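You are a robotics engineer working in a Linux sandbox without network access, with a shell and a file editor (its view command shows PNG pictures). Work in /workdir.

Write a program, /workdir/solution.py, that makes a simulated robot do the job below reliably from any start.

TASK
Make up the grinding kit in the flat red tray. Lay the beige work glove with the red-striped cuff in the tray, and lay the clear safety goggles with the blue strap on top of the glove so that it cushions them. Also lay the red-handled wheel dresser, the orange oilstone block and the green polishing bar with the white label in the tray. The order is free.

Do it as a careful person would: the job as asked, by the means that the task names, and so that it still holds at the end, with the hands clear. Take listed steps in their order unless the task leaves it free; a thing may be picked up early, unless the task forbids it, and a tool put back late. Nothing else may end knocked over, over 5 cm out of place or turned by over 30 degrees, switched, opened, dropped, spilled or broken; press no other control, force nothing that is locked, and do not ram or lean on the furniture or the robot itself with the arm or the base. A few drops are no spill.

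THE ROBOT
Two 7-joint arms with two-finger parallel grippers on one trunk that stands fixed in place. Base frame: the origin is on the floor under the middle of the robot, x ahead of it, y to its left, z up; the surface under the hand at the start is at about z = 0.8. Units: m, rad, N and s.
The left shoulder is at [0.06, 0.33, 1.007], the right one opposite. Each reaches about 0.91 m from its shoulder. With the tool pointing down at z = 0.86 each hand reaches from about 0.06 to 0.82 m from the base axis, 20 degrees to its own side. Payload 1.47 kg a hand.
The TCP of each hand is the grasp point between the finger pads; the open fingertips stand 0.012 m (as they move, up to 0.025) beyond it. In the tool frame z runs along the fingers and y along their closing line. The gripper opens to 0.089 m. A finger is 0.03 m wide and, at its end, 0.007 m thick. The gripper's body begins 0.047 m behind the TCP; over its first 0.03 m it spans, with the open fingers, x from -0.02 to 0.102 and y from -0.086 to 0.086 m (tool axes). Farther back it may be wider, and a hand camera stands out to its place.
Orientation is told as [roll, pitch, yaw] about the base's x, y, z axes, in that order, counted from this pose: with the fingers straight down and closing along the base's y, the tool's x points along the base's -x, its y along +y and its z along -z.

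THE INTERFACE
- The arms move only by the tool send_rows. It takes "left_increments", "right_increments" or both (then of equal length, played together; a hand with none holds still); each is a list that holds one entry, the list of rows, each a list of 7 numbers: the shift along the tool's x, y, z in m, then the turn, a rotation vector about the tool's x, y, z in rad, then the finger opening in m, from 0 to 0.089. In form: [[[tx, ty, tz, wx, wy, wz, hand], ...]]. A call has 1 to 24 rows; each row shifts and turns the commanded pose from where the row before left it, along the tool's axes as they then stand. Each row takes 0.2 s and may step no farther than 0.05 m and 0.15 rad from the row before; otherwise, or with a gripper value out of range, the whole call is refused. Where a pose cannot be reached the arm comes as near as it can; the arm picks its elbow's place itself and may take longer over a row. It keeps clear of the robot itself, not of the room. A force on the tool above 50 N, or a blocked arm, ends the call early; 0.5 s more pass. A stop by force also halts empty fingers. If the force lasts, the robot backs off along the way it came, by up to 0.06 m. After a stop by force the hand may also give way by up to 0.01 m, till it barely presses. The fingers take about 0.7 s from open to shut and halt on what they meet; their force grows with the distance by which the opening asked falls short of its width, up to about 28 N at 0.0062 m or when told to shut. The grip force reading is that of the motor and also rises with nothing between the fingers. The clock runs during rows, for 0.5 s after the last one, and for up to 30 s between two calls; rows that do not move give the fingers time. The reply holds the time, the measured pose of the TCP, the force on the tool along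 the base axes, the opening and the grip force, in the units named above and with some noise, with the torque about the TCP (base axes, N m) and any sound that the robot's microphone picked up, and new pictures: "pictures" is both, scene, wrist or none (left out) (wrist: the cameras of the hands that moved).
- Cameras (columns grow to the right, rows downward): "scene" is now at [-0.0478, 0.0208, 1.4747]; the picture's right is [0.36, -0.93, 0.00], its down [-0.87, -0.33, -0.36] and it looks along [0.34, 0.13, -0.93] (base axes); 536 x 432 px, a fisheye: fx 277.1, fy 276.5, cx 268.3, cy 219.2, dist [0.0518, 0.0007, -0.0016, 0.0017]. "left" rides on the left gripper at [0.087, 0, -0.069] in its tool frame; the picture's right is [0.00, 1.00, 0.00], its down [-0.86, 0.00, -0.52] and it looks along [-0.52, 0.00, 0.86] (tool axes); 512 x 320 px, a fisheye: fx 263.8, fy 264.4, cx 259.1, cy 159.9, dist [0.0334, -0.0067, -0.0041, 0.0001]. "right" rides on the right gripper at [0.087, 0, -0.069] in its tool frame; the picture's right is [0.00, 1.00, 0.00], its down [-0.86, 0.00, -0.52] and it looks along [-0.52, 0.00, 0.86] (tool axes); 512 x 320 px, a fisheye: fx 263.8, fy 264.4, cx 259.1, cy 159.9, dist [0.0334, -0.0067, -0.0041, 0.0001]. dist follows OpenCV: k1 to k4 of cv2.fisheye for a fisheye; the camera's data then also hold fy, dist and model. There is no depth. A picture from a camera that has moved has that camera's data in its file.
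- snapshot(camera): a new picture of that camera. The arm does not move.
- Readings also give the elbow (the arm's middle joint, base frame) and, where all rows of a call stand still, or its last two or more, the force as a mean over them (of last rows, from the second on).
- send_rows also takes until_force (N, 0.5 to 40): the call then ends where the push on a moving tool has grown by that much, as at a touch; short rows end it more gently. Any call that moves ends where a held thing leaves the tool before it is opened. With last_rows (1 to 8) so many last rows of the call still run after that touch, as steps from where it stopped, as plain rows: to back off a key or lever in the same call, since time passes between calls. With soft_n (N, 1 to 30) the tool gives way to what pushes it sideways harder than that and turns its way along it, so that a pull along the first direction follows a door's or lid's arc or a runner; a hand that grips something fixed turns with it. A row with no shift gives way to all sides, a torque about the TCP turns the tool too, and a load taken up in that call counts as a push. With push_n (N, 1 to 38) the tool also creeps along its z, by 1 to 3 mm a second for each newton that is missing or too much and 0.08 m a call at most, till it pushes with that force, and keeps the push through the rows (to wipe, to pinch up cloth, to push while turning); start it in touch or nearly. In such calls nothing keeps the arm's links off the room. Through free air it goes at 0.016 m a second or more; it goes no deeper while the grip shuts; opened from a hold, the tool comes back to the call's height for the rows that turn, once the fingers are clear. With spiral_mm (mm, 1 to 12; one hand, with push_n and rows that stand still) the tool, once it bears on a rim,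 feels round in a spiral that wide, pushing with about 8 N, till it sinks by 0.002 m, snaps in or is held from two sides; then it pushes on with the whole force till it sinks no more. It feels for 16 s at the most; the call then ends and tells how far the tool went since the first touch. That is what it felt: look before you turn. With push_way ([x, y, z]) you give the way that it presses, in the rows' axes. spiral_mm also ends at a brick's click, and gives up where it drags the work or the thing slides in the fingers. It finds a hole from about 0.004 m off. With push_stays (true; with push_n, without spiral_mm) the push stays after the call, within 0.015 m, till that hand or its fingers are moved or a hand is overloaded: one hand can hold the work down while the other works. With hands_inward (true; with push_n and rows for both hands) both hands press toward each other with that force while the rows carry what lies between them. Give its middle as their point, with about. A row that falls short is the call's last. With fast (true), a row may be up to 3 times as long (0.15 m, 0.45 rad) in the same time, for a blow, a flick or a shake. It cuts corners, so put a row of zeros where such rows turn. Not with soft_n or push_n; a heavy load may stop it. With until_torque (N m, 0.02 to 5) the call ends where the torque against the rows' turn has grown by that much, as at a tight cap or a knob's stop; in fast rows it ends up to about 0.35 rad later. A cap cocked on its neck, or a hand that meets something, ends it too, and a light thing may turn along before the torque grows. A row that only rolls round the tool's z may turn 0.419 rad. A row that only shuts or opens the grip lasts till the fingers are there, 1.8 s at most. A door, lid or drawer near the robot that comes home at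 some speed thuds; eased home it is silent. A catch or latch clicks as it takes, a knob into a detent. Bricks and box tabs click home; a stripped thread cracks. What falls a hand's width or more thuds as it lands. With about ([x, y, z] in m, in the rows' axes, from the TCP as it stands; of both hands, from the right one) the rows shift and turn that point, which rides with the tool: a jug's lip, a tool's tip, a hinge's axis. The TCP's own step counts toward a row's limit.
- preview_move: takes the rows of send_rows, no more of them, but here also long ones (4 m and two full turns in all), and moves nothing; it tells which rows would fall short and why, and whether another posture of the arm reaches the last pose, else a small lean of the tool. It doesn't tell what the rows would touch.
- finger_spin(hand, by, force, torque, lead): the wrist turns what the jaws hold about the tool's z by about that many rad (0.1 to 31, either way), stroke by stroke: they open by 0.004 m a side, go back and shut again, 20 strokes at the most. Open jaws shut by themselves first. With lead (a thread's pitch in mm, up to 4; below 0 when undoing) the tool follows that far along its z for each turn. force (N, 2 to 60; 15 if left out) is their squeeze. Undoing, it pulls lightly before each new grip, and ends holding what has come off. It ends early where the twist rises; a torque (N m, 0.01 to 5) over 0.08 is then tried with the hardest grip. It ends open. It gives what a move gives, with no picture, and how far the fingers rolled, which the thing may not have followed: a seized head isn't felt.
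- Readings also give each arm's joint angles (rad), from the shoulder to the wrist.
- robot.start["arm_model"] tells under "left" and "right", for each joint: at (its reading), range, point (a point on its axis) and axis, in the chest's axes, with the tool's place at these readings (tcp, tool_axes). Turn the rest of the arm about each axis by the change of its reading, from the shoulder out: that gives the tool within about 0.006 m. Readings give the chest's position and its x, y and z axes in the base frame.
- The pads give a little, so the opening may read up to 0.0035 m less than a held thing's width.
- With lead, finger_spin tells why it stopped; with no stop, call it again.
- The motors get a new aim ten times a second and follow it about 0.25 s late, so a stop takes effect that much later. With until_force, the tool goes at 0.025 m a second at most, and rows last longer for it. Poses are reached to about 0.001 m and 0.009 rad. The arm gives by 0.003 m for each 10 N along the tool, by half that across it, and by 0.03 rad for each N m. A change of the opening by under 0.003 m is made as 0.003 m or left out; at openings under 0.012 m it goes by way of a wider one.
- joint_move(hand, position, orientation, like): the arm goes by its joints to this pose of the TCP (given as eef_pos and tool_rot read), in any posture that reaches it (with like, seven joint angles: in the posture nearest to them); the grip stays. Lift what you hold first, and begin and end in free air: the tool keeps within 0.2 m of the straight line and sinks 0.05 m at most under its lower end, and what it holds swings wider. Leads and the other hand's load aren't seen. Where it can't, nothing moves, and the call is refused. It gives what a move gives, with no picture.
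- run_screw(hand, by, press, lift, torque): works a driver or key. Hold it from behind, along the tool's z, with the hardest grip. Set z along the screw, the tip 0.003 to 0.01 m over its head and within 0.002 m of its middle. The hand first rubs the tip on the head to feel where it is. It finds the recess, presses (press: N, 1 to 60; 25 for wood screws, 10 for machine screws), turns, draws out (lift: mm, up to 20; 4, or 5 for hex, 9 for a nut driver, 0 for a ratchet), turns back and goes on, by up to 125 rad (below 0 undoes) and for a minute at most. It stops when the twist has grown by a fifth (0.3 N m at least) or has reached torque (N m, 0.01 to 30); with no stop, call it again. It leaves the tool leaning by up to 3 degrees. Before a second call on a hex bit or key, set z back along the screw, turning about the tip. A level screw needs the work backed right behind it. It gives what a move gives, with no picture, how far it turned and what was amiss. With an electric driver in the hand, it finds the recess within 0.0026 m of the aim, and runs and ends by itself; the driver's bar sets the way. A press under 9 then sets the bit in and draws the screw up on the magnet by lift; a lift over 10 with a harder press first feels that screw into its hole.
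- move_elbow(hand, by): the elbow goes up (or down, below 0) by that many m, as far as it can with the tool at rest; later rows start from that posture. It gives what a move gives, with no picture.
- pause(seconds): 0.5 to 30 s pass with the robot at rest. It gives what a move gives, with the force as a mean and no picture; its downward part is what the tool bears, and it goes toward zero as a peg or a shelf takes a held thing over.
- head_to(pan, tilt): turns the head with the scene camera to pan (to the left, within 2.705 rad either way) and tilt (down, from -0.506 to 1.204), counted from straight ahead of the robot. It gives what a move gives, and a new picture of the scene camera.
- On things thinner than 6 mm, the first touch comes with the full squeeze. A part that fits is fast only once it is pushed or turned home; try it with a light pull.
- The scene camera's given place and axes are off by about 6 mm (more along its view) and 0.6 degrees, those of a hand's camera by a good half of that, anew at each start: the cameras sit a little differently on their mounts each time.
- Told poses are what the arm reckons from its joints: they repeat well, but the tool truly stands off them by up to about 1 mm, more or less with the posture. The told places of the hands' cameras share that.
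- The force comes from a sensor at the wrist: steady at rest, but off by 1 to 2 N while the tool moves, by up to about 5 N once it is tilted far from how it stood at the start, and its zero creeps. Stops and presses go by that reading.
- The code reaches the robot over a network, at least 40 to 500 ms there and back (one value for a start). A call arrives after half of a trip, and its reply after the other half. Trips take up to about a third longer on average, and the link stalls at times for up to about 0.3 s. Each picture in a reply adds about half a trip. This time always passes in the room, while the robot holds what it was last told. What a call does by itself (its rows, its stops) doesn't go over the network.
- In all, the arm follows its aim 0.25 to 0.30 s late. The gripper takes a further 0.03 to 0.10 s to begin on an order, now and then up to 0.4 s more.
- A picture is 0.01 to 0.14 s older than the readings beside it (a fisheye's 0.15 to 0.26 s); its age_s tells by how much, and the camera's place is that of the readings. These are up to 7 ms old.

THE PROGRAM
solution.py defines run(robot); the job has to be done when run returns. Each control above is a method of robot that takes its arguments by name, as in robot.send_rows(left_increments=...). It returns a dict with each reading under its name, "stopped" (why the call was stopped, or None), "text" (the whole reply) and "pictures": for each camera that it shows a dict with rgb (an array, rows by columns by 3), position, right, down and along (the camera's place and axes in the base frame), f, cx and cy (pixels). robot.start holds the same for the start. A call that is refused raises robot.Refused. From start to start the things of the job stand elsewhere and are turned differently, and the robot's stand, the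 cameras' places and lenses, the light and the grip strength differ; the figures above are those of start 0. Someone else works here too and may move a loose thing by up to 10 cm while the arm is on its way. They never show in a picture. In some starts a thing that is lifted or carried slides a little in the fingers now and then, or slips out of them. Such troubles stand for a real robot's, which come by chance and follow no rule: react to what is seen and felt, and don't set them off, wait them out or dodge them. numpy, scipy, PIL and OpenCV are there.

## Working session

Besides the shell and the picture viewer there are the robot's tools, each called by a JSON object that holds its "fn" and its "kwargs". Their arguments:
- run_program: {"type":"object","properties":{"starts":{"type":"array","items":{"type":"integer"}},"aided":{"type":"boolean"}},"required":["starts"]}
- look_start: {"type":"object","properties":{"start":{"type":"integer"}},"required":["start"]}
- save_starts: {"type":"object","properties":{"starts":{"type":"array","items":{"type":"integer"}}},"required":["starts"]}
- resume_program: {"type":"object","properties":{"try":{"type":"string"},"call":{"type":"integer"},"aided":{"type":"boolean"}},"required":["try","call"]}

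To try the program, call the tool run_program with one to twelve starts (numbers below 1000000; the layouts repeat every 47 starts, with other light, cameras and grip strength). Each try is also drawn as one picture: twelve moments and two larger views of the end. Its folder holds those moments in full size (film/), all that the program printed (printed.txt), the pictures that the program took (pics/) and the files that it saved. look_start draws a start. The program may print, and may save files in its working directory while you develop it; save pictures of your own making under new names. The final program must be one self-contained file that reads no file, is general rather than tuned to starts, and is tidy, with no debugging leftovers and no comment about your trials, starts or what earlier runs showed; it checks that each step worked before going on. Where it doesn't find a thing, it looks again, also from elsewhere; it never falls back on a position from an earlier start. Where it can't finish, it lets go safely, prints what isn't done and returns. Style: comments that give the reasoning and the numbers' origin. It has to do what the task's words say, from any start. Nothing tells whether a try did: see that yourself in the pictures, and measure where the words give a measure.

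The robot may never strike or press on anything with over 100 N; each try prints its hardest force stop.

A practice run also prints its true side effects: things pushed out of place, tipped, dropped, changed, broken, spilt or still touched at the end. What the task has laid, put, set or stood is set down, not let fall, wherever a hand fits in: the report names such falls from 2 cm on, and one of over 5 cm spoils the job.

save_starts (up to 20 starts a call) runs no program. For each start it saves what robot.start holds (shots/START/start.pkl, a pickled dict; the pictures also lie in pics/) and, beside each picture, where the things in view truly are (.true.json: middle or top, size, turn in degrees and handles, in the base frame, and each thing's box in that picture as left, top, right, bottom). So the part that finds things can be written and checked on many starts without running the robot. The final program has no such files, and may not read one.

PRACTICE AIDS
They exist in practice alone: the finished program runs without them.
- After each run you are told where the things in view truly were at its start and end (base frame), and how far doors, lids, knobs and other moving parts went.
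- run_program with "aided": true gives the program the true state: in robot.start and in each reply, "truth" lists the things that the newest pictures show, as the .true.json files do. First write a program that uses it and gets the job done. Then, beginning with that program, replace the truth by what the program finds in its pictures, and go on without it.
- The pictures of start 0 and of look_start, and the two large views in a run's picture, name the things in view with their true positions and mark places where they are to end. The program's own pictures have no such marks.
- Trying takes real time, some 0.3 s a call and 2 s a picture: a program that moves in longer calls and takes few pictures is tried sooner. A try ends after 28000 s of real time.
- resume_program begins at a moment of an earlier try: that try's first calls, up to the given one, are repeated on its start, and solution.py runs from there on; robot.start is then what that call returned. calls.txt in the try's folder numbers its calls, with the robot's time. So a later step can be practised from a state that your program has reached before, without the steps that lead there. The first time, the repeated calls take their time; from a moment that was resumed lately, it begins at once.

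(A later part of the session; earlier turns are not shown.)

```bash
cd /workdir; ls; ls dev dev/src; wc -l dev/src/*; grep -h "@ " runs/028_*/log.txt | cut -c1-260
```

```text
__pycache__
dev
pics
runs
shots
solution.py
start0
dev:
base.py
build.sh
cam.py
col.py
data.py
e1.py
e2.py
e3.py
e4.py
e5.py
e6.py
e7.py
e8.py
e9.py
ed.py
ev.py
g.sh
g1.py
g2.py
gview.py
last.sh
lay.py
lg.sh
list.py
mock.py
mont.py
pr.sh
pv.py
src
src_v1
sv.py
t10.py
t11.py
t12.py
t13.py
t14.py
t15.py
t2.py
t3.py
t4.py
t5.py
t6.py
t7.py
t8.py
t9.py
t_plan.py
v
x1.py
x10.py
x11.py
x12.py
x13.py
x14.py
x15.py
x2.py
x3.py
x4.py
x5.py
x6.py
x7.py
x8.py
x9.py
xs.py
xsec.py

dev/src:
a_base.py
b_see.py
c_plan.py
d_job.py
shim.py
shim_truth.py
  325 dev/src/a_base.py
  255 dev/src/b_see.py
  299 dev/src/c_plan.py
  439 dev/src/d_job.py
   74 dev/src/shim.py
   13 dev/src/shim_truth.py
 1405 total
  @ DRP u 79 v -36 sl 0.30 tw 0 pi 0.00 push 8 | sh -0.3 pushed 14 w 55 t 50 w 44 F 14 w 33.5 low 0 yaw -14 F -0.6 T -0.11 -> [-1, -2] -4 top 26
  @ BAD u 79 v -36 sl 0.15 tw 0 pi 0.00 push 8 | sh -0.3 pushed 22 w 54 t 0 w 43 F 13 w 41.3 low -1 yaw -4 F -0.5 T -0.04 -> [-16, -59] -8 top 26
  @ DRP u 100 v -36 sl 0.30 tw 0 pi 0.00 push 8 | sh -0.5 pushed 6 w 53 t 48 w 39 F 14 w 27.7 low 0 yaw -22 F -0.6 T -0.12 -> [1, 17] -10 top 26
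  @ DRP u 93 v -30 sl 0.30 tw 0 pi 0.00 push 8 | sh -0.4 pushed 3 w 51 t 50 w 40 F 14 w 32.0 low 7 yaw -14 F -1.3 T -0.14 -> [4, 13] -6 top 26
  @ BAD u 79 v -36 sl 0.15 tw 0 pi 0.00 push 8 | sh -0.6 pushed 22 w 53 t 0 w 41 F 9 w 40.6 low -1 yaw -6 F -0.4 T -0.06 -> [-20, -56] -11 top 26
  @ BAD u 79 v -30 sl 0.15 tw 0 pi 0.00 push 8 | sh -0.5 pushed 20 w 53 t 0 w 44 F 14 w 43.3 low -1 yaw -6 F -0.4 T -0.05 -> [-12, -53] -10 top 26
  @ OK  u 100 v -30 sl 0.30 tw 0 pi 0.00 push 8 | sh -0.5 pushed 0 w 55 t 39 w 39 F 16 w 32.4 low 21 yaw -15 F -0.8 T -0.21 -> [4, 44] -20 top 26
  @ OK  u 93 v -30 sl 0.15 tw 0 pi 0.00 push 8 | sh -0.5 pushed 12 w 52 t 48 w 36 F 11 w 34.7 low 36 yaw -4 F -0.7 T -0.15 -> [5, -1] 0 top 26
  @ BAD u 79 v -30 sl 0.15 tw 3 pi 0.00 push 8 | sh -0.4 pushed 13 w 54 t 0 w 43 F 14 w 41.6 low -1 yaw -3 F -1.4 T -0.01 -> [-14, -56] -1 top 26
  @ DRP u 100 v -30 sl 0.30 tw 3 pi 0.00 push 8 | sh -0.1 pushed -0 w 53 t 48 w 38 F 10 w 26.8 low 0 yaw -19 F -1.4 T -0.07 -> [0, 19] -8 top 26
  @ OK  u 86 v -30 sl 0.15 tw 3 pi 0.00 push 8 | sh -0.3 pushed 12 w 53 t 48 w 40 F 12 w 34.8 low 27 yaw -3 F -2.5 T -0.15 -> [0, -6] 3 top 26
  @ OK  u 86 v -30 sl 0.15 tw 3 pi 0.00 push 8 | sh -0.1 pushed 9 w 53 t 53 w 39 F 7 w 37.2 low 38 yaw -20 F -2.4 T -0.18 -> [2, 38] -10 top 26
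  @ OK  u 93 v -30 sl 0.15 tw 0 pi 0.00 push 8 | sh 0.1 pushed 8 w 53 t 52 w 38 F 8 w 35.6 low 36 yaw -22 F -2.1 T -0.19 -> [-10, 30] -15 top 26
  @ BAD u 86 v -30 sl 0.15 tw 0 pi 0.00 push 8 | sh -0.2 pushed 11 w 53 t 0 w 40 F 13 w 37.2 low -1 yaw -2 F -1.5 T -0.09 -> [-11, -55] -2 top 26
  @ OK  u 93 v -30 sl 0.15 tw 0 pi 0.00 push 8 | sh -0.1 pushed 8 w 52 t 49 w 36 F 14 w 32.5 low 21 yaw -12 F -2.2 T -0.24 -> [-1, 5] -3 top 26
  @ DRP u 93 v -36 sl 0.30 tw 3 pi 0.00 push 8 | sh -0.0 pushed 7 w 52 t 50 w 38 F 6 w 28.3 low 0 yaw -23 F -2.2 T -0.18 -> [-5, 22] -12 top 26
  @ DRP u 86 v -36 sl 0.30 tw 0 pi 0.00 push 8 | sh -0.2 pushed 9 w 53 t 46 w 40 F 13 w 31.6 low 0 yaw -18 F -1.4 T -0.18 -> [-3, 10] -9 top 26
  @ DRP u 100 v -36 sl 0.30 tw 3 pi 0.00 push 8 | sh -0.3 pushed 6 w 53 t 47 w 38 F 19 w 27.7 low 0 yaw -20 F -0.7 T -0.13 -> [0, 19] -9 top 26
  @ DRP u 86 v -36 sl 0.30 tw 3 pi 0.00 push 8 | sh -0.4 pushed 14 w 53 t 47 w 42 F 12 w 32.5 low 8 yaw -16 F -0.8 T -0.21 -> [-1, 5] -7 top 26
  @ DRP u 86 v -30 sl 0.30 tw 3 pi 0.00 push 8 | sh -0.5 pushed 7 w 54 t 47 w 44 F 18 w 32.5 low 0 yaw -16 F -0.4 T -0.12 -> [-4, 13] -7 top 26
  @ DRP u 86 v -30 sl 0.30 tw 0 pi 0.00 push 8 | sh -0.2 pushed 9 w 54 t 46 w 44 F 16 w 32.5 low 0 yaw -13 F -1.0 T -0.15 -> [2, 7] -5 top 26
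  @ DRP u 79 v -36 sl 0.30 tw 3 pi 0.00 push 8 | sh -0.4 pushed 14 w 54 t 48 w 45 F 15 w 33.9 low 10 yaw -12 F -1.0 T -0.19 -> [-3, 9] -10 top 26
  @ OK  u 93 v -36 sl 0.15 tw 3 pi 0.00 push 8 | sh -0.3 pushed 15 w 53 t 46 w 37 F 21 w 34.4 low 40 yaw -4 F -1.0 T -0.17 -> [-4, 0] -3 top 26
  @ BAD u 86 v -36 sl 0.15 tw 0 pi 0.00 push 8 | sh -0.4 pushed 19 w 54 t 0 w 40 F 16 w 39.5 low -1 yaw 4 F -0.2 T -0.04 -> [-12, -64] 1 top 26
  @ OK  u 79 v -36 sl 0.30 tw 0 pi 0.00 push 8 | sh -0.6 pushed 9 w 53 t 54 w 43 F 7 w 40.1 low 30 yaw -34 F -2.3 T 0.06 -> [-17, 41] -23 top 26
  @ OK  u 93 v -36 sl 0.15 tw 0 pi 0.00 push 8 | sh -0.4 pushed 8 w 52 t 47 w 36 F 19 w 32.9 low 32 yaw -9 F -2.4 T -0.00 -> [-3, 4] -2 top 26
  @ DRP u 79 v -30 sl 0.30 tw 0 pi 0.00 push 8 | sh -0.4 pushed 5 w 53 t 49 w 42 F 8 w 33.1 low 0 yaw -13 F -1.7 T 0.16 -> [2, -3] 1 top 26
  @ DRP u 100 v -30 sl 0.15 tw 3 pi 0.00 push 8 | sh -0.3 pushed 2 w 47 t 51 w 35 F 20 w 30.0 low 10 yaw -12 F -2.6 T -0.00 -> [6, 10] -3 top 26
  @ OK  u 86 v -30 sl 0.15 tw 0 pi 0.00 push 8 | sh -0.3 pushed 6 w 51 t 51 w 38 F 10 w 36.0 low 38 yaw -4 F -2.7 T -0.00 -> [-2, -1] 1 top 26
  @ OK  u 93 v -36 sl 0.15 tw 0 pi 0.00 push 8 | sh -0.3 pushed 10 w 52 t 47 w 35 F 17 w 33.1 low 41 yaw -7 F -2.7 T 0.02 -> [-2, 4] -4 top 26
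  @ DRP u 86 v -30 sl 0.30 tw 0 pi 0.00 push 8 | sh -0.4 pushed 3 w 53 t 49 w 46 F 15 w 31.9 low 0 yaw -15 F -2.1 T 0.08 -> [3, 5] -2 top 26
  @ DRP u 79 v -30 sl 0.30 tw 0 pi 0.00 push 8 | sh -0.5 pushed 6 w 54 t 48 w 48 F 13 w 33.1 low 0 yaw -12 F -1.9 T 0.14 -> [0, -3] 2 top 26
  @ BAD u 79 v -30 sl 0.15 tw 0 pi 0.00 push 8 | sh 0.2 pushed 17 w 53 t 0 w 34 F 8 w 0.0 low 0 yaw -6 F 0.1 T 0.07 -> [-17, -57] -5 top 26
  @ DRP u 86 v -30 sl 0.30 tw 0 pi 0.00 push 8 | sh 0.3 pushed 7 w 52 t 50 w 42 F 12 w 30.7 low 0 yaw -18 F -1.1 T -0.07 -> [1, 11] -6 top 26
  @ DRP u 93 v -30 sl 0.30 tw 0 pi 0.00 push 8 | sh 0.1 pushed 3 w 54 t 46 w 39 F 14 w 28.8 low 0 yaw -22 F -1.2 T -0.03 -> [1, 19] -9 top 26
  @ OK  u 93 v -30 sl 0.15 tw 0 pi 0.00 push 8 | sh -0.4 pushed 7 w 51 t 48 w 36 F 10 w 32.3 low 27 yaw -11 F -1.6 T -0.13 -> [-1, 6] -2 top 26
  @ OK  u 100 v -36 sl 0.15 tw 0 pi 0.00 push 8 | sh -0.3 pushed 9 w 49 t 48 w 32 F 17 w 30.4 low 40 yaw -6 F -1.4 T -0.10 -> [1, 5] -2 top 26
  @ BAD u 79 v -30 sl 0.15 tw 0 pi 0.00 push 8 | sh 0.2 pushed 18 w 54 t 0 w 42 F 14 w 41.6 low -1 yaw 1 F -0.8 T -0.01 -> [-10, -59] -0 top 26
  @ DRP u 100 v -30 sl 0.30 tw 0 pi 0.00 push 8 | sh -0.3 pushed -0 w 52 t 50 w 39 F 9 w 28.0 low 0 yaw -23 F -1.2 T -0.01 -> [2, 26] -11 top 26
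  @ DRP u 86 v -30 sl 0.30 tw 0 pi 0.00 push 8 | sh 0.1 pushed 6 w 53 t 47 w 40 F 7 w 30.7 low 0 yaw -18 F -1.5 T 0.02 -> [3, 6] -4 top 26
  @ DRP u 100 v -30 sl 0.30 tw 0 pi 0.00 push 8 | sh -0.1 pushed 1 w 54 t 46 w 39 F 14 w 28.4 low 0 yaw -21 F -1.7 T -0.01 -> [3, 21] -8 top 26
  @ DRP u 79 v -36 sl 0.30 tw 0 pi 0.00 push 8 | sh -0.5 pushed 15 w 54 t 47 w 42 F 14 w 32.8 low 6 yaw -15 F -1.7 T -0.06 -> [-5, 6] -9 top 26
  @ BAD u 86 v -30 sl 0.15 tw 0 pi 0.00 push 8 | sh -0.1 pushed 16 w 54 t 0 w 39 F 16 w 37.1 low -1 yaw 0 F -1.2 T 0.05 -> [-11, -55] -9 top 26
  @ OK  u 93 v -30 sl 0.15 tw 0 pi 0.00 push 8 | sh -0.5 pushed 13 w 54 t 46 w 36 F 17 w 33.8 low 37 yaw -8 F -2.4 T -0.09 -> [0, 3] -2 top 26
  @ DRP u 86 v -30 sl 0.30 tw 0 pi 0.00 push 8 | sh -0.6 pushed 6 w 53 t 48 w 40 F 8 w 31.3 low 0 yaw -18 F -1.8 T 0.01 -> [-3, 10] -5 top 26
  @ BAD u 86 v -36 sl 0.15 tw 0 pi 0.00 push 8 | sh -0.3 pushed 21 w 54 t 0 w 41 F 13 w 36.7 low -1 yaw -2 F -1.0 T 0.03 -> [-13, -57] -7 top 26
  @ BAD u 86 v -36 sl 0.15 tw 0 pi 0.00 push 8 | sh -0.3 pushed 21 w 54 t 0 w 40 F 16 w 37.1 low -1 yaw -3 F -1.2 T -0.01 -> [-14, -58] -4 top 26
  @ OK  u 86 v -30 sl 0.15 tw 0 pi 0.00 push 8 | sh -0.4 pushed 17 w 54 t 49 w 39 F 16 w 36.0 low 30 yaw -4 F -1.6 T -0.13 -> [-4, -4] 1 top 26
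  @ OK  u 86 v -36 sl 0.15 tw 0 pi 0.00 push 8 | sh -0.9 pushed 20 w 51 t 48 w 37 F 15 w 34.4 low 16 yaw -1 F -1.6 T -0.06 -> [13, -20] 6 top 26
  @ BAD u 79 v -36 sl 0.15 tw 0 pi 0.00 push 8 | sh -0.5 pushed 22 w 53 t 0 w 33 F 7 w 5.6 low -7 yaw -8 F -0.1 T 0.06 -> [-18, -65] -6 top 26
  @ DRP u 100 v -36 sl 0.30 tw 0 pi 0.00 push 8 | sh -1.0 pushed -0 w 51 t 48 w 38 F 13 w 28.1 low 7 yaw -45 F -1.1 T -0.08 -> [-4, 55] -32 top 64
  @ OK  u 93 v -30 sl 0.15 tw 0 pi 0.00 push 8 | sh -0.1 pushed 6 w 54 t 53 w 40 F 13 w 35.9 low 30 yaw -25 F -1.3 T -0.13 -> [23, 63] -17 top 26
  @ DRP u 100 v -30 sl 0.30 tw 3 pi 0.00 push 8 | sh -0.1 pushed 0 w 53 t 47 w 38 F 7 w 27.6 low 0 yaw -24 F -0.9 T -0.14 -> [-3, 32] -11 top 26
  @ BAD u 79 v -30 sl 0.15 tw 3 pi 0.00 push 8 | sh -0.0 pushed 18 w 54 t 0 w 42 F 13 w 42.4 low -1 yaw 1 F -0.3 T -0.03 -> [-8, -63] 1 top 26
  @ DRP u 93 v -30 sl 0.30 tw 0 pi 0.00 push 8 | sh -0.1 pushed 3 w 53 t 46 w 40 F 12 w 28.9 low 0 yaw -24 F 0.0 T -0.03 -> [-3, 22] -9 top 26
  @ DRP u 100 v -30 sl 0.30 tw 0 pi 0.00 push 8 | sh -0.1 pushed -0 w 54 t 46 w 38 F 12 w 27.6 low 0 yaw -22 F -0.8 T -0.08 -> [5, 18] -8 top 26
  @ BAD u 79 v -30 sl 0.15 tw 3 pi 0.00 push 8 | sh 0.1 pushed 15 w 54 t 0 w 42 F 12 w 41.2 low -1 yaw -4 F -0.2 T -0.01 -> [-14, -54] -11 top 26
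  @ BAD u 79 v -36 sl 0.15 tw 3 pi 0.00 push 8 | sh -0.1 pushed 25 w 54 t 0 w 41 F 15 w 40.9 low -1 yaw -1 F -0.2 T -0.00 -> [-15, -65] -1 top 26
  @ BAD u 79 v -30 sl 0.15 tw 3 pi 0.00 push 8 | sh -0.3 pushed 18 w 55 t 0 w 42 F 15 w 42.4 low -1 yaw -3 F -0.3 T -0.02 -> [-12, -56] -3 top 26
  @ OK  u 100 v -36 sl 0.30 tw 0 pi 0.00 push 8 | sh -0.3 pushed 3 w 52 t 48 w 38 F 20 w 29.5 low 13 yaw -21 F -1.0 T -0.19 -> [1, 41] -21 top 26
  @ OK  u 86 v -36 sl 0.30 tw 3 pi 0.00 push 8 | sh -0.2 pushed 9 w 54 t 51 w 42 F 8 w 40.3 low 29 yaw -31 F -1.1 T -0.14 -> [-11, 21] -11 top 26
  @ OK  u 100 v -30 sl 0.30 tw 0 pi 0.00 push 8 | sh -0.6 pushed -0 w 53 t 44 w 40 F 15 w 36.7 low 44 yaw -4 F -1.1 T -0.17 -> [12, 2] 2 top 26
  @ DRP u 86 v -30 sl 0.30 tw 3 pi 0.00 push 8 | sh -0.3 pushed 4 w 53 t 47 w 47 F 15 w 32.4 low 0 yaw -13 F -0.3 T -0.07 -> [4, -1] -1 top 26
  @ OK  u 93 v -36 sl 0.15 tw 0 pi 0.00 push 8 | sh -0.2 pushed 14 w 54 t 43 w 38 F 25 w 33.1 low 36 yaw -4 F -0.6 T -0.18 -> [-1, 3] -6 top 26
  @ BAD u 79 v -30 sl 0.15 tw 0 pi 0.00 push 8 | sh -0.5 pushed 17 w 57 t 0 w 41 F 18 w 41.2 low -1 yaw 2 F 0.2 T -0.03 -> [-14, -60] -3 top 26
  @ OK  u 93 v -36 sl 0.30 tw 3 pi 0.00 push 8 | sh -0.4 pushed 6 w 53 t 41 w 37 F 10 w 30.8 low 18 yaw -20 F -0.9 T -0.18 -> [0, 33] -20 top 26
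  @ DRP u 93 v -30 sl 0.30 tw 3 pi 0.00 push 8 | sh -0.1 pushed 1 w 54 t 45 w 46 F 15 w 29.5 low 0 yaw -23 F -0.5 T -0.10 -> [-1, 23] -11 top 26
  @ DRP u 100 v -30 sl 0.30 tw 0 pi 0.00 push 8 | sh -0.0 pushed 2 w 52 t 49 w 38 F 18 w 28.9 low 0 yaw -22 F -2.0 T -0.03 -> [1, 22] -8 top 26
  @ OK  u 86 v -36 sl 0.30 tw 0 pi 0.00 push 8 | sh 0.2 pushed 9 w 53 t 53 w 42 F 8 w 36.0 low 44 yaw -19 F -2.1 T -0.08 -> [-6, 18] -11 top 26
  @ DRP u 93 v -30 sl 0.30 tw 0 pi 0.00 push 8 | sh -0.4 pushed 3 w 51 t 50 w 42 F 17 w 29.9 low 0 yaw -20 F -1.8 T -0.01 -> [1, 12] -6 top 26
  @ DRP u 93 v -30 sl 0.30 tw 0 pi 0.00 push 8 | sh -0.1 pushed 3 w 52 t 49 w 39 F 19 w 29.6 low 0 yaw -20 F -1.8 T -0.04 -> [-2, 14] -7 top 26
  @ OK  u 93 v -36 sl 0.15 tw 0 pi 0.00 push 8 | sh 0.1 pushed 12 w 52 t 46 w 38 F 19 w 34.0 low 36 yaw -5 F -2.2 T -0.09 -> [-4, -2] -1 top 26
  @ DRP u 93 v -36 sl 0.30 tw 0 pi 0.00 push 8 | sh 0.1 pushed 8 w 54 t 46 w 38 F 20 w 29.2 low 0 yaw -20 F -2.2 T -0.06 -> [0, 13] -9 top 26
  @ DRP u 93 v -36 sl 0.30 tw 0 pi 0.00 push 8 | sh -0.0 pushed 8 w 52 t 49 w 38 F 14 w 28.9 low 3 yaw -23 F -2.2 T -0.10 -> [-8, 40] -24 top 26
  @ DRP u 93 v -30 sl 0.30 tw 0 pi 0.00 push 8 | sh -0.2 pushed 1 w 54 t 47 w 42 F 16 w 29.9 low 0 yaw -19 F -1.3 T 0.02 -> [2, 10] -6 top 26
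  @ OK  u 100 v -30 sl 0.30 tw 3 pi 0.00 push 8 | sh -0.4 pushed 1 w 52 t 50 w 39 F 8 w 36.4 low 43 yaw -4 F -1.8 T -0.18 -> [4, 58] -26 top 26
  @ DRP u 86 v -30 sl 0.30 tw 3 pi 0.00 push 8 | sh -0.3 pushed 5 w 52 t 49 w 40 F 7 w 30.9 low 0 yaw -17 F -1.2 T -0.08 -> [2, 10] -6 top 26
  @ OK  u 100 v -36 sl 0.15 tw 0 pi 0.00 push 8 | sh -0.3 pushed 12 w 53 t 45 w 33 F 19 w 30.9 low 33 yaw -9 F -1.6 T -0.16 -> [-2, 2] -1 top 26
  @ BAD u 79 v -36 sl 0.15 tw 3 pi 0.00 push 8 | sh -0.6 pushed 22 w 54 t 0 w 42 F 11 w 40.5 low -15 yaw -5 F -1.2 T -0.03 -> [-17, -54] -5 top 26
  @ BAD u 86 v -36 sl 0.15 tw 3 pi 0.00 push 8 | sh -0.3 pushed 19 w 53 t 0 w 39 F 14 w 39.4 low -11 yaw -2 F -1.0 T -0.07 -> [-12, -57] -2 top 26
  @ DRP u 100 v -36 sl 0.15 tw 0 pi 0.00 push 8 | sh -0.4 pushed 11 w 52 t 47 w 35 F 11 w 29.9 low 9 yaw -14 F -1.5 T -0.18 -> [5, 16] -11 top 26
  @ DRP u 79 v -36 sl 0.30 tw 0 pi 0.00 push 8 | sh -0.3 pushed 16 w 52 t 49 w 40 F 8 w 32.0 low 0 yaw -17 F -0.6 T -0.04 -> [-5, -1] -6 top 26
  @ DRP u 86 v -36 sl 0.30 tw 0 pi 0.00 push 8 | sh -0.1 pushed 13 w 53 t 47 w 39 F 10 w 30.9 low 0 yaw -20 F -1.4 T -0.12 -> [-2, 7] -7 top 26
  @ BAD u 79 v -30 sl 0.15 tw 0 pi 0.00 push 8 | sh -0.4 pushed 18 w 53 t 0 w 41 F 5 w 40.7 low -2 yaw -4 F -0.6 T -0.00 -> [-10, -52] -3 top 26
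  @ OK  u 93 v -30 sl 0.15 tw 3 pi 0.00 push 8 | sh -0.4 pushed 4 w 54 t 55 w 41 F 10 w 40.7 low 59 yaw -1 F -1.5 T -0.13 -> [3, 4] 3 top 26
  @ OK  u 93 v -36 sl 0.15 tw 3 pi 0.00 push 8 | sh -0.4 pushed 8 w 51 t 48 w 36 F 9 w 34.8 low 15 yaw -18 F -1.8 T -0.12 -> [-10, 29] -18 top 26
  @ OK  u 93 v -36 sl 0.15 tw 3 pi 0.00 push 8 | sh -0.5 pushed 13 w 53 t 44 w 36 F 17 w 35.2 low 43 yaw -8 F -1.8 T -0.13 -> [-1, 6] -4 top 26
  @ BAD u 86 v -30 sl 0.15 tw 0 pi 0.00 push 8 | sh -0.4 pushed 10 w 52 t 0 w 40 F 12 w 39.2 low -1 yaw -4 F -0.9 T 0.02 -> [-9, -46] -7 top 26
  @ DRP u 79 v -36 sl 0.30 tw 3 pi 0.00 push 8 | sh -0.3 pushed 10 w 53 t 48 w 46 F 13 w 33.7 low 1 yaw -11 F -1.5 T -0.11 -> [34, -26] -27 top 26
  @ OK  u 100 v -30 sl 0.30 tw 0 pi 0.00 push 8 | sh -0.5 pushed 0 w 52 t 45 w 41 F 14 w 27.3 low 11 yaw -38 F -1.8 T -0.15 -> [3, 70] -32 top 26
  @ OK  u 79 v -30 sl 0.30 tw 3 pi 0.00 push 8 | sh -0.1 pushed 5 w 53 t 56 w 44 F 17 w 40.7 low 35 yaw -26 F -1.7 T -0.13 -> [-11, 29] -14 top 26
```

```bash
cd /workdir; cat dev/src/a_base.py
```

```text
"""Make up the grinding kit in the red tray.

The head camera finds the things roughly and the hand cameras measure them from
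close by, by fitting a small coloured model of each to the pictures.  A planner
shares the tray out and picks grips that the arms reach without touching
anything else.  Each thing is carried low, set down by touch and looked at
again; what is not where it belongs is done anew.

Units are m, rad and N.  Sizes were measured in hand-camera pictures and by touch.
"""
import contextlib
import itertools
from collections import namedtuple

import cv2
import numpy as np
from scipy.spatial.transform import Rotation

# ------------------------------------------------------------------ the things

BENCH = 0.800                       # height of the bench top
TRAY_FLOOR = BENCH + 0.002
TRAY_ROOM = np.array([0.204, 0.144])    # half the tray's inner length and width

# Length (a thing's own u axis), width (v) and height.  The glove's fingers and
# the dresser's head point along +u; the goggles' lens faces -v.
SIZE = {
    'tray': (0.420, 0.300, 0.025),
    'glove': (0.270, 0.156, 0.026),
    'goggles': (0.164, 0.159, 0.076),
    'bar': (0.120, 0.035, 0.030),
    'stone': (0.120, 0.040, 0.020),
    'dresser': (0.150, 0.036, 0.023),
    'can': (0.062, 0.062, 0.240),   # not part of the job, only to be kept clear of
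}
# The glove's outline, from the cuff round the thumb and the fingers.
GLOVE_SHAPE = np.array([(-0.125, 0.082), (-0.042, 0.064), (0.055, 0.083), (0.062, 0.060),
                        (0.115, 0.058), (0.133, 0.015), (0.128, -0.030), (0.100, -0.064),
                        (-0.045, -0.064), (-0.125, -0.084), (-0.135, -0.030)])
TOOLS = ('bar', 'stone', 'dresser')
# The glove needs the most room to be laid down, and the tall goggles would be
# in the hands' way, so they come last.
ORDER = ('glove',) + TOOLS + ('goggles',)

# Where a thing is: its middle, the heading of its u axis, the height of its foot.
Place = namedtuple('Place', 'x y yaw z')


class Setback(Exception):
    """A step did not work out; the thing has to be looked for and tried again."""


# -------------------------------------------------------------------- geometry

EX, EY, UP = np.eye(3)


def rot(axis, angle):
    """Rotation matrices about a unit axis; angle may be an array."""
    k = np.cross(np.eye(3), axis)
    angle = np.asarray(angle, float)[..., None, None]
    return np.eye(3) + np.sin(angle) * k + (1 - np.cos(angle)) * (k @ k)


def unit(v):
    return v / (np.linalg.norm(v, axis=-1, keepdims=True) + 1e-12)


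def wrap(angle):
    return (angle + np.pi) % (2 * np.pi) - np.pi


def heading(v):
    return np.arctan2(v[..., 1], v[..., 0])


def to_base(place, points):
    """Points given in a thing's own axes, in the base frame."""
    return np.asarray(points) @ rot(UP, place.yaw).T + [place.x, place.y, place.z]


def to_own(place, points):
    return (np.asarray(points) - [place.x, place.y, place.z]) @ rot(UP, place.yaw)


def pose_at(place, pose):
    """A tool pose (position, axes) given in a thing's own axes, in the base frame."""
    return to_base(place, pose[0]), rot(UP, place.yaw) @ pose[1]


def place_on(under, spot):
    """The place that a spot (a Place in the axes of the thing under it) stands for."""
    x, y, z = to_base(under, [spot.x, spot.y, spot.z])
    return Place(x, y, wrap(under.yaw + spot.yaw), z)


def raised(pose, by):
    return pose[0] + by * UP, pose[1]


def apart(a, b):
    """About how far the parts of a hand-sized thing move from place a to place b."""
    return np.hypot(a.x - b.x, a.y - b.y) + 0.06 * abs(wrap(a.yaw - b.yaw))


def outline(name, step=0.015):
    """Points round a thing's foot, in its own axes."""
    corners = np.array([(-1, 1), (1, 1), (1, -1), (-1, -1)]) * SIZE[name][:2] / 2
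    corners = GLOVE_SHAPE if name == 'glove' else corners
    sides = [np.linspace(a, b, int(np.linalg.norm(b - a) / step) + 1, endpoint=False)
             for a, b in zip(corners, np.roll(corners, -1, 0))]
    return np.vstack(sides) @ np.eye(2, 3)


def blocks(places, leave_out=()):
    """The things as upright blocks: rows of x, y, yaw, half length, half width, top."""
    rows = []
    for name, place in places.items():
        if name in leave_out:
            continue
        length, width, height = SIZE[name]
        if name == 'tray':          # four walls, 6 mm thick
            parts = [(s * 0.207, 0, 0.003, width / 2, height) for s in (-1, 1)]
            parts += [(0, s * 0.147, length / 2, 0.003, height) for s in (-1, 1)]
        elif name == 'goggles':     # the tall frame, and the lower strap behind it
            parts = [(0, -0.038, length / 2, 0.042, height), (0, 0.04, 0.078, 0.04, 0.05)]
        elif name == 'can':         # widened: it is seen less exactly, and topples easily
            parts = [(0, 0, length / 2 + 0.005, width / 2 + 0.005, height + 0.01)]
        else:
            parts = [(0, 0, length / 2, width / 2, height)]
        for u, v, half_u, half_v, top in parts:
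            x, y, z = to_base(place, [u, v, top])
            rows.append((x, y, place.yaw, half_u, half_v, z))
    return rows


def clearance(points, obstacles):
    """Least distance from each set of points (..., n, 3) to the blocks; below 0 inside."""
    least = np.full(points.shape[:-2], 1.0)
    for x, y, yaw, half_u, half_v, top in obstacles:
        dx, dy, c, s = points[..., 0] - x, points[..., 1] - y, np.cos(yaw), np.sin(yaw)
        beyond = np.stack([abs(dx * c + dy * s) - half_u, abs(dy * c - dx * s) - half_v,
                           points[..., 2] - top])
        distance = np.sqrt((np.maximum(beyond, 0) ** 2).sum(0)) + np.minimum(beyond.max(0), 0)
        least = np.minimum(least, distance.min(-1))
    return least


# ---------------------------------------------------------------- arm and hand

HANDS = ('left', 'right')
SHOULDER = {'left': np.array([0.06, 0.33, 1.007]), 'right': np.array([0.06, -0.33, 1.007])}
# From robot.start['arm_model']: the two long links, the kink between the forearm's
# line and its joint axis, and the TCP's place along and off the last joint's axis.
UPPER_ARM, FOREARM, FOREARM_KINK, HAND_LENGTH, WRIST_OFFSET = 0.298, 0.351, 0.222, 0.247, 0.076
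WIDEST = 0.089
CAMERA = np.array([0.087, 0.0, -0.069])     # the hand camera, in tool axes
ZERO_TURN = np.diag([-1.0, 1.0, -1.0])      # the tool's axes at roll = pitch = yaw = 0
NEVER = 1e6                                 # the cost of what cannot be done


def other(hand):
    return HANDS[hand == 'left']


def nearer_hand(place):
    return HANDS[int(place.y < 0)]


def tool_axes(towards, pitch=0.0, roll=0.0):
    """Fingers down and the camera side heading `towards`; pitch lifts that side."""
    return rot(UP, towards) @ rot(EX, roll) @ rot(EY, -np.asarray(pitch)) @ np.diag([1.0, -1, -1])


def overhang(opening):
    """How far the fingertips stand beyond the TCP: they swing on links 55 mm long."""
    return np.sqrt(0.055 ** 2 - (opening / 2 - 0.009) ** 2) - 0.0293


def finger_points(opening):
    """Points on the two fingers, in tool axes; the first twelve are the tips."""
    profile = [(0, 0), (0.007, 0), (0.011, 0.008), (0.012, 0.022), (0.012, 0.035),
               (0.024, 0.048), (0.040, 0.060)]      # outwards from the pad, back from the tip
    return np.array([(x, side * (opening / 2 + out), overhang(opening) - back)
                     for out, back in profile for side in (-1, 1) for x in (-0.015, 0, 0.015)])


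def hand_points(opening):
    """Points on the whole hand.  The body is as told, and narrows with the opening."""
    half = max(0.05, opening / 2 + 0.042)
    ys = np.linspace(-half, half, 5)
    body = [(x, y, -0.047) for x in np.linspace(-0.02, 0.102, 5) for y in ys]
    body += [(x, y, z) for z in (-0.08, -0.13) for x in (-0.04, 0.035, 0.11) for y in ys]
    body += [(0.05 * np.cos(a), 0.05 * np.sin(a), z)
             for z in (-0.18, -0.23) for a in np.arange(8) * np.pi / 4]
    return np.vstack([finger_points(opening), body])


def carried(points, pose):
    """Points in tool axes, in the base frame for each of many poses."""
    return points @ np.swapaxes(pose[1], -1, -2) + pose[0][..., None, :]


def posture(hand, pose):
    """The elbow-up arm for tool poses: its wrist, its reach, the wrist's bend and twist.

    The wrist joint sits off the tool's axis, on the forearm's side, so wrist and
    forearm are found in turns.  The twist is 0 with the camera facing outwards.
    """
    position, axes = pose
    along = axes[..., 2]
    forearm = unit((position - SHOULDER[hand]) * [1, 1, 0])
    bend = np.ones(position.shape[:-1])
    for _ in range(4):
        # The arm passes a straight wrist without flipping it, by moving its elbow.
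        side = forearm + 1.5 * np.maximum(0.5 - bend, 0)[..., None] * UP
        outwards = unit(side - (side * along).sum(-1, keepdims=True) * along)
        wrist = position - HAND_LENGTH * along - WRIST_OFFSET * outwards
        line = wrist - SHOULDER[hand]
        reach = np.linalg.norm(line, axis=-1)
        cosine = (FOREARM ** 2 + reach ** 2 - UPPER_ARM ** 2) / (2 * FOREARM * reach)
        slope = np.arcsin(line[..., 2] / reach) - np.arccos(np.clip(cosine, -1, 1)) - FOREARM_KINK
        forearm = (np.cos(slope)[..., None] * unit(line * [1, 1, 0])
                   + np.sin(slope)[..., None] * UP)
        bend = np.arctan2((forearm * outwards).sum(-1), (forearm * along).sum(-1))
    twist = np.arctan2((outwards * axes[..., 1]).sum(-1), (outwards * axes[..., 0]).sum(-1))
    return wrist, reach, bend, twist


def penalty(value, easy, limit):
    """0 on the easy side, growing to 2 at the limit, and beyond that NEVER and more."""
    share = np.maximum((value - easy) / (limit - easy), 0)
    return np.where(share > 1, NEVER * share, 2 * share ** 2)


def strain(hand, pose):
    """What tool poses cost the arm.

    It is stretched out at 0.649 m; a straight wrist is a singularity; the last
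    joint ends at 3.05 rad.  Near each of these the elbow would swing about.
    """
    _, reach, bend, twist = posture(hand, pose)
    across = -np.sign(SHOULDER[hand][1]) * pose[0][..., 1]      # towards the other arm
    return (penalty(reach, 0.60, 0.642) + penalty(reach, 0.26, 0.17)
            + 4 * penalty(bend, 0.6, -0.25) + penalty(abs(twist), 2.1, 2.75)
            + 2 * penalty(across, 0.1, 0.42))


def crowding(gap):
    """What a gap costs: the things' places are known to about 3 mm."""
    return 2 * penalty(gap, 0.022, 0.003)


def effort(hand, pose, opening, obstacles):
    """Strain, plus the cost of coming near the obstacles with hand or wrist."""
    pose = np.broadcast_arrays(pose[0], pose[1][..., 0])[0], pose[1]
    points = carried(hand_points(opening), pose)
    wrist = posture(hand, pose)[0][..., None, :]
    gap = np.minimum(clearance(points, obstacles), clearance(wrist, obstacles) - 0.07)
    too_low = points[..., 18:, 2].min(-1) < BENCH + 0.006      # all but the fingers' ends
    return strain(hand, pose) + crowding(gap) + NEVER * too_low


def between(a, b, shares, turn=None):
    """Poses at shares (0 to 1) of the way from a to b, turning by `turn` about the upright."""
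    if turn is None:
        turn = wrap(heading(b[1][:, 0]) - heading(a[1][:, 0]))
    rest = Rotation.from_matrix(a[1].T @ rot(UP, -turn) @ b[1]).as_rotvec()
    axes = rot(UP, turn * shares) @ a[1] @ rot(unit(rest), np.linalg.norm(rest) * shares)
    return a[0] + shares[:, None] * (b[0] - a[0]), axes


def route(hand, start, goal, opening, obstacles, load=None):
    """The cheapest of a family of ways from start to goal: a list of poses, and its cost.

    The ways rise by more or less, bow towards the shoulder (a far hand cannot turn
    freely) or away from it, and do their turning early or late.
    load: points on what the hand holds, measured from the TCP at the start.
    """
    swing = wrap(heading(goal[0] - SHOULDER[hand]) - heading(start[0] - SHOULDER[hand]))
    # Of the two ways round, take the one that does not pass the last joint's end.
    turn = swing + posture(hand, goal)[3] - posture(hand, start)[3]
    turn += wrap(heading(goal[1][:, 0]) - heading(start[1][:, 0]) - turn)
    shares = np.linspace(0, 1, 25)
    timings = (shares, np.clip(1.6 * shares - 0.6, 0, 1), np.clip(1.6 * shares, 0, 1))
    inwards = unit((SHOULDER[hand] - (start[0] + goal[0]) / 2) * [1, 1, 0])
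    best, best_cost = None, np.inf
    for rise, bow, timing in itertools.product((0, 0.02, 0.045, 0.09, 0.16),
                                               (0, 0.05, -0.07, 0.1, 0.17), timings):
        cost = (20 if load is None else 100) * rise + 10 * abs(bow) + 0.2 * (timing is not shares)
        if cost >= best_cost:
            continue
        positions = between(start, goal, shares)[0] + np.outer(bow * np.sin(np.pi * shares), inwards)
        positions[:, 2] = np.maximum(positions[:, 2], min(start[0][2], goal[0][2]) + rise)
        way = positions, between(start, goal, timing, turn)[1]
        costs = effort(hand, way, opening, obstacles)
        if load is not None:
            gap = clearance(carried(load, (positions, rot(UP, turn * timing))), obstacles)
            costs += penalty(gap, 0.012, 0.003)
        cost += costs.max() + costs.mean()
        if cost < best_cost:
            best, best_cost = way, cost
    # One pose for every 30 mm, or for every 0.12 rad, describes the way well enough.
    count = max(np.linalg.norm(np.diff(best[0], axis=0), axis=1).sum() / 0.03, abs(turn) / 0.12, 1)
    keep = np.unique(np.linspace(0, 24, int(np.ceil(count)) + 1).round().astype(int))
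    return list(zip(best[0][keep], best[1][keep])) + [goal], best_cost


def lookout(hand, target, axes, distance, obstacles):
    """A pose near the given axes from which the hand camera sees the target.

    The target lies 27 degrees off the tool's axis: near the picture's middle and
    clear of the fingers.  Leaning the hand outwards brings far targets in reach.
    """
    sight = CAMERA + distance * np.array([-0.454, 0, 0.891])
    sideways = np.cross(unit((target - SHOULDER[hand]) * [1, 1, 0]), UP)
    leans, turns = np.array(list(itertools.product(np.arange(-0.4, 0.95, 0.1),
                                                   np.arange(-3, 3.1, 0.5)))).T
    options = rot(sideways, leans) @ rot(UP, turns) @ axes
    poses = target - options @ sight, options
    steepness = np.arccos(-(options @ unit(sight - CAMERA))[:, 2])
    costs = (effort(hand, poses, WIDEST, obstacles) + 2 * abs(leans) + abs(turns)
             + penalty(steepness, 0.5, 1.1) + penalty(poses[0][:, 2], BENCH + 0.1, BENCH + 0.06))
    best = costs.argmin()
    return poses[0][best], poses[1][best]
```

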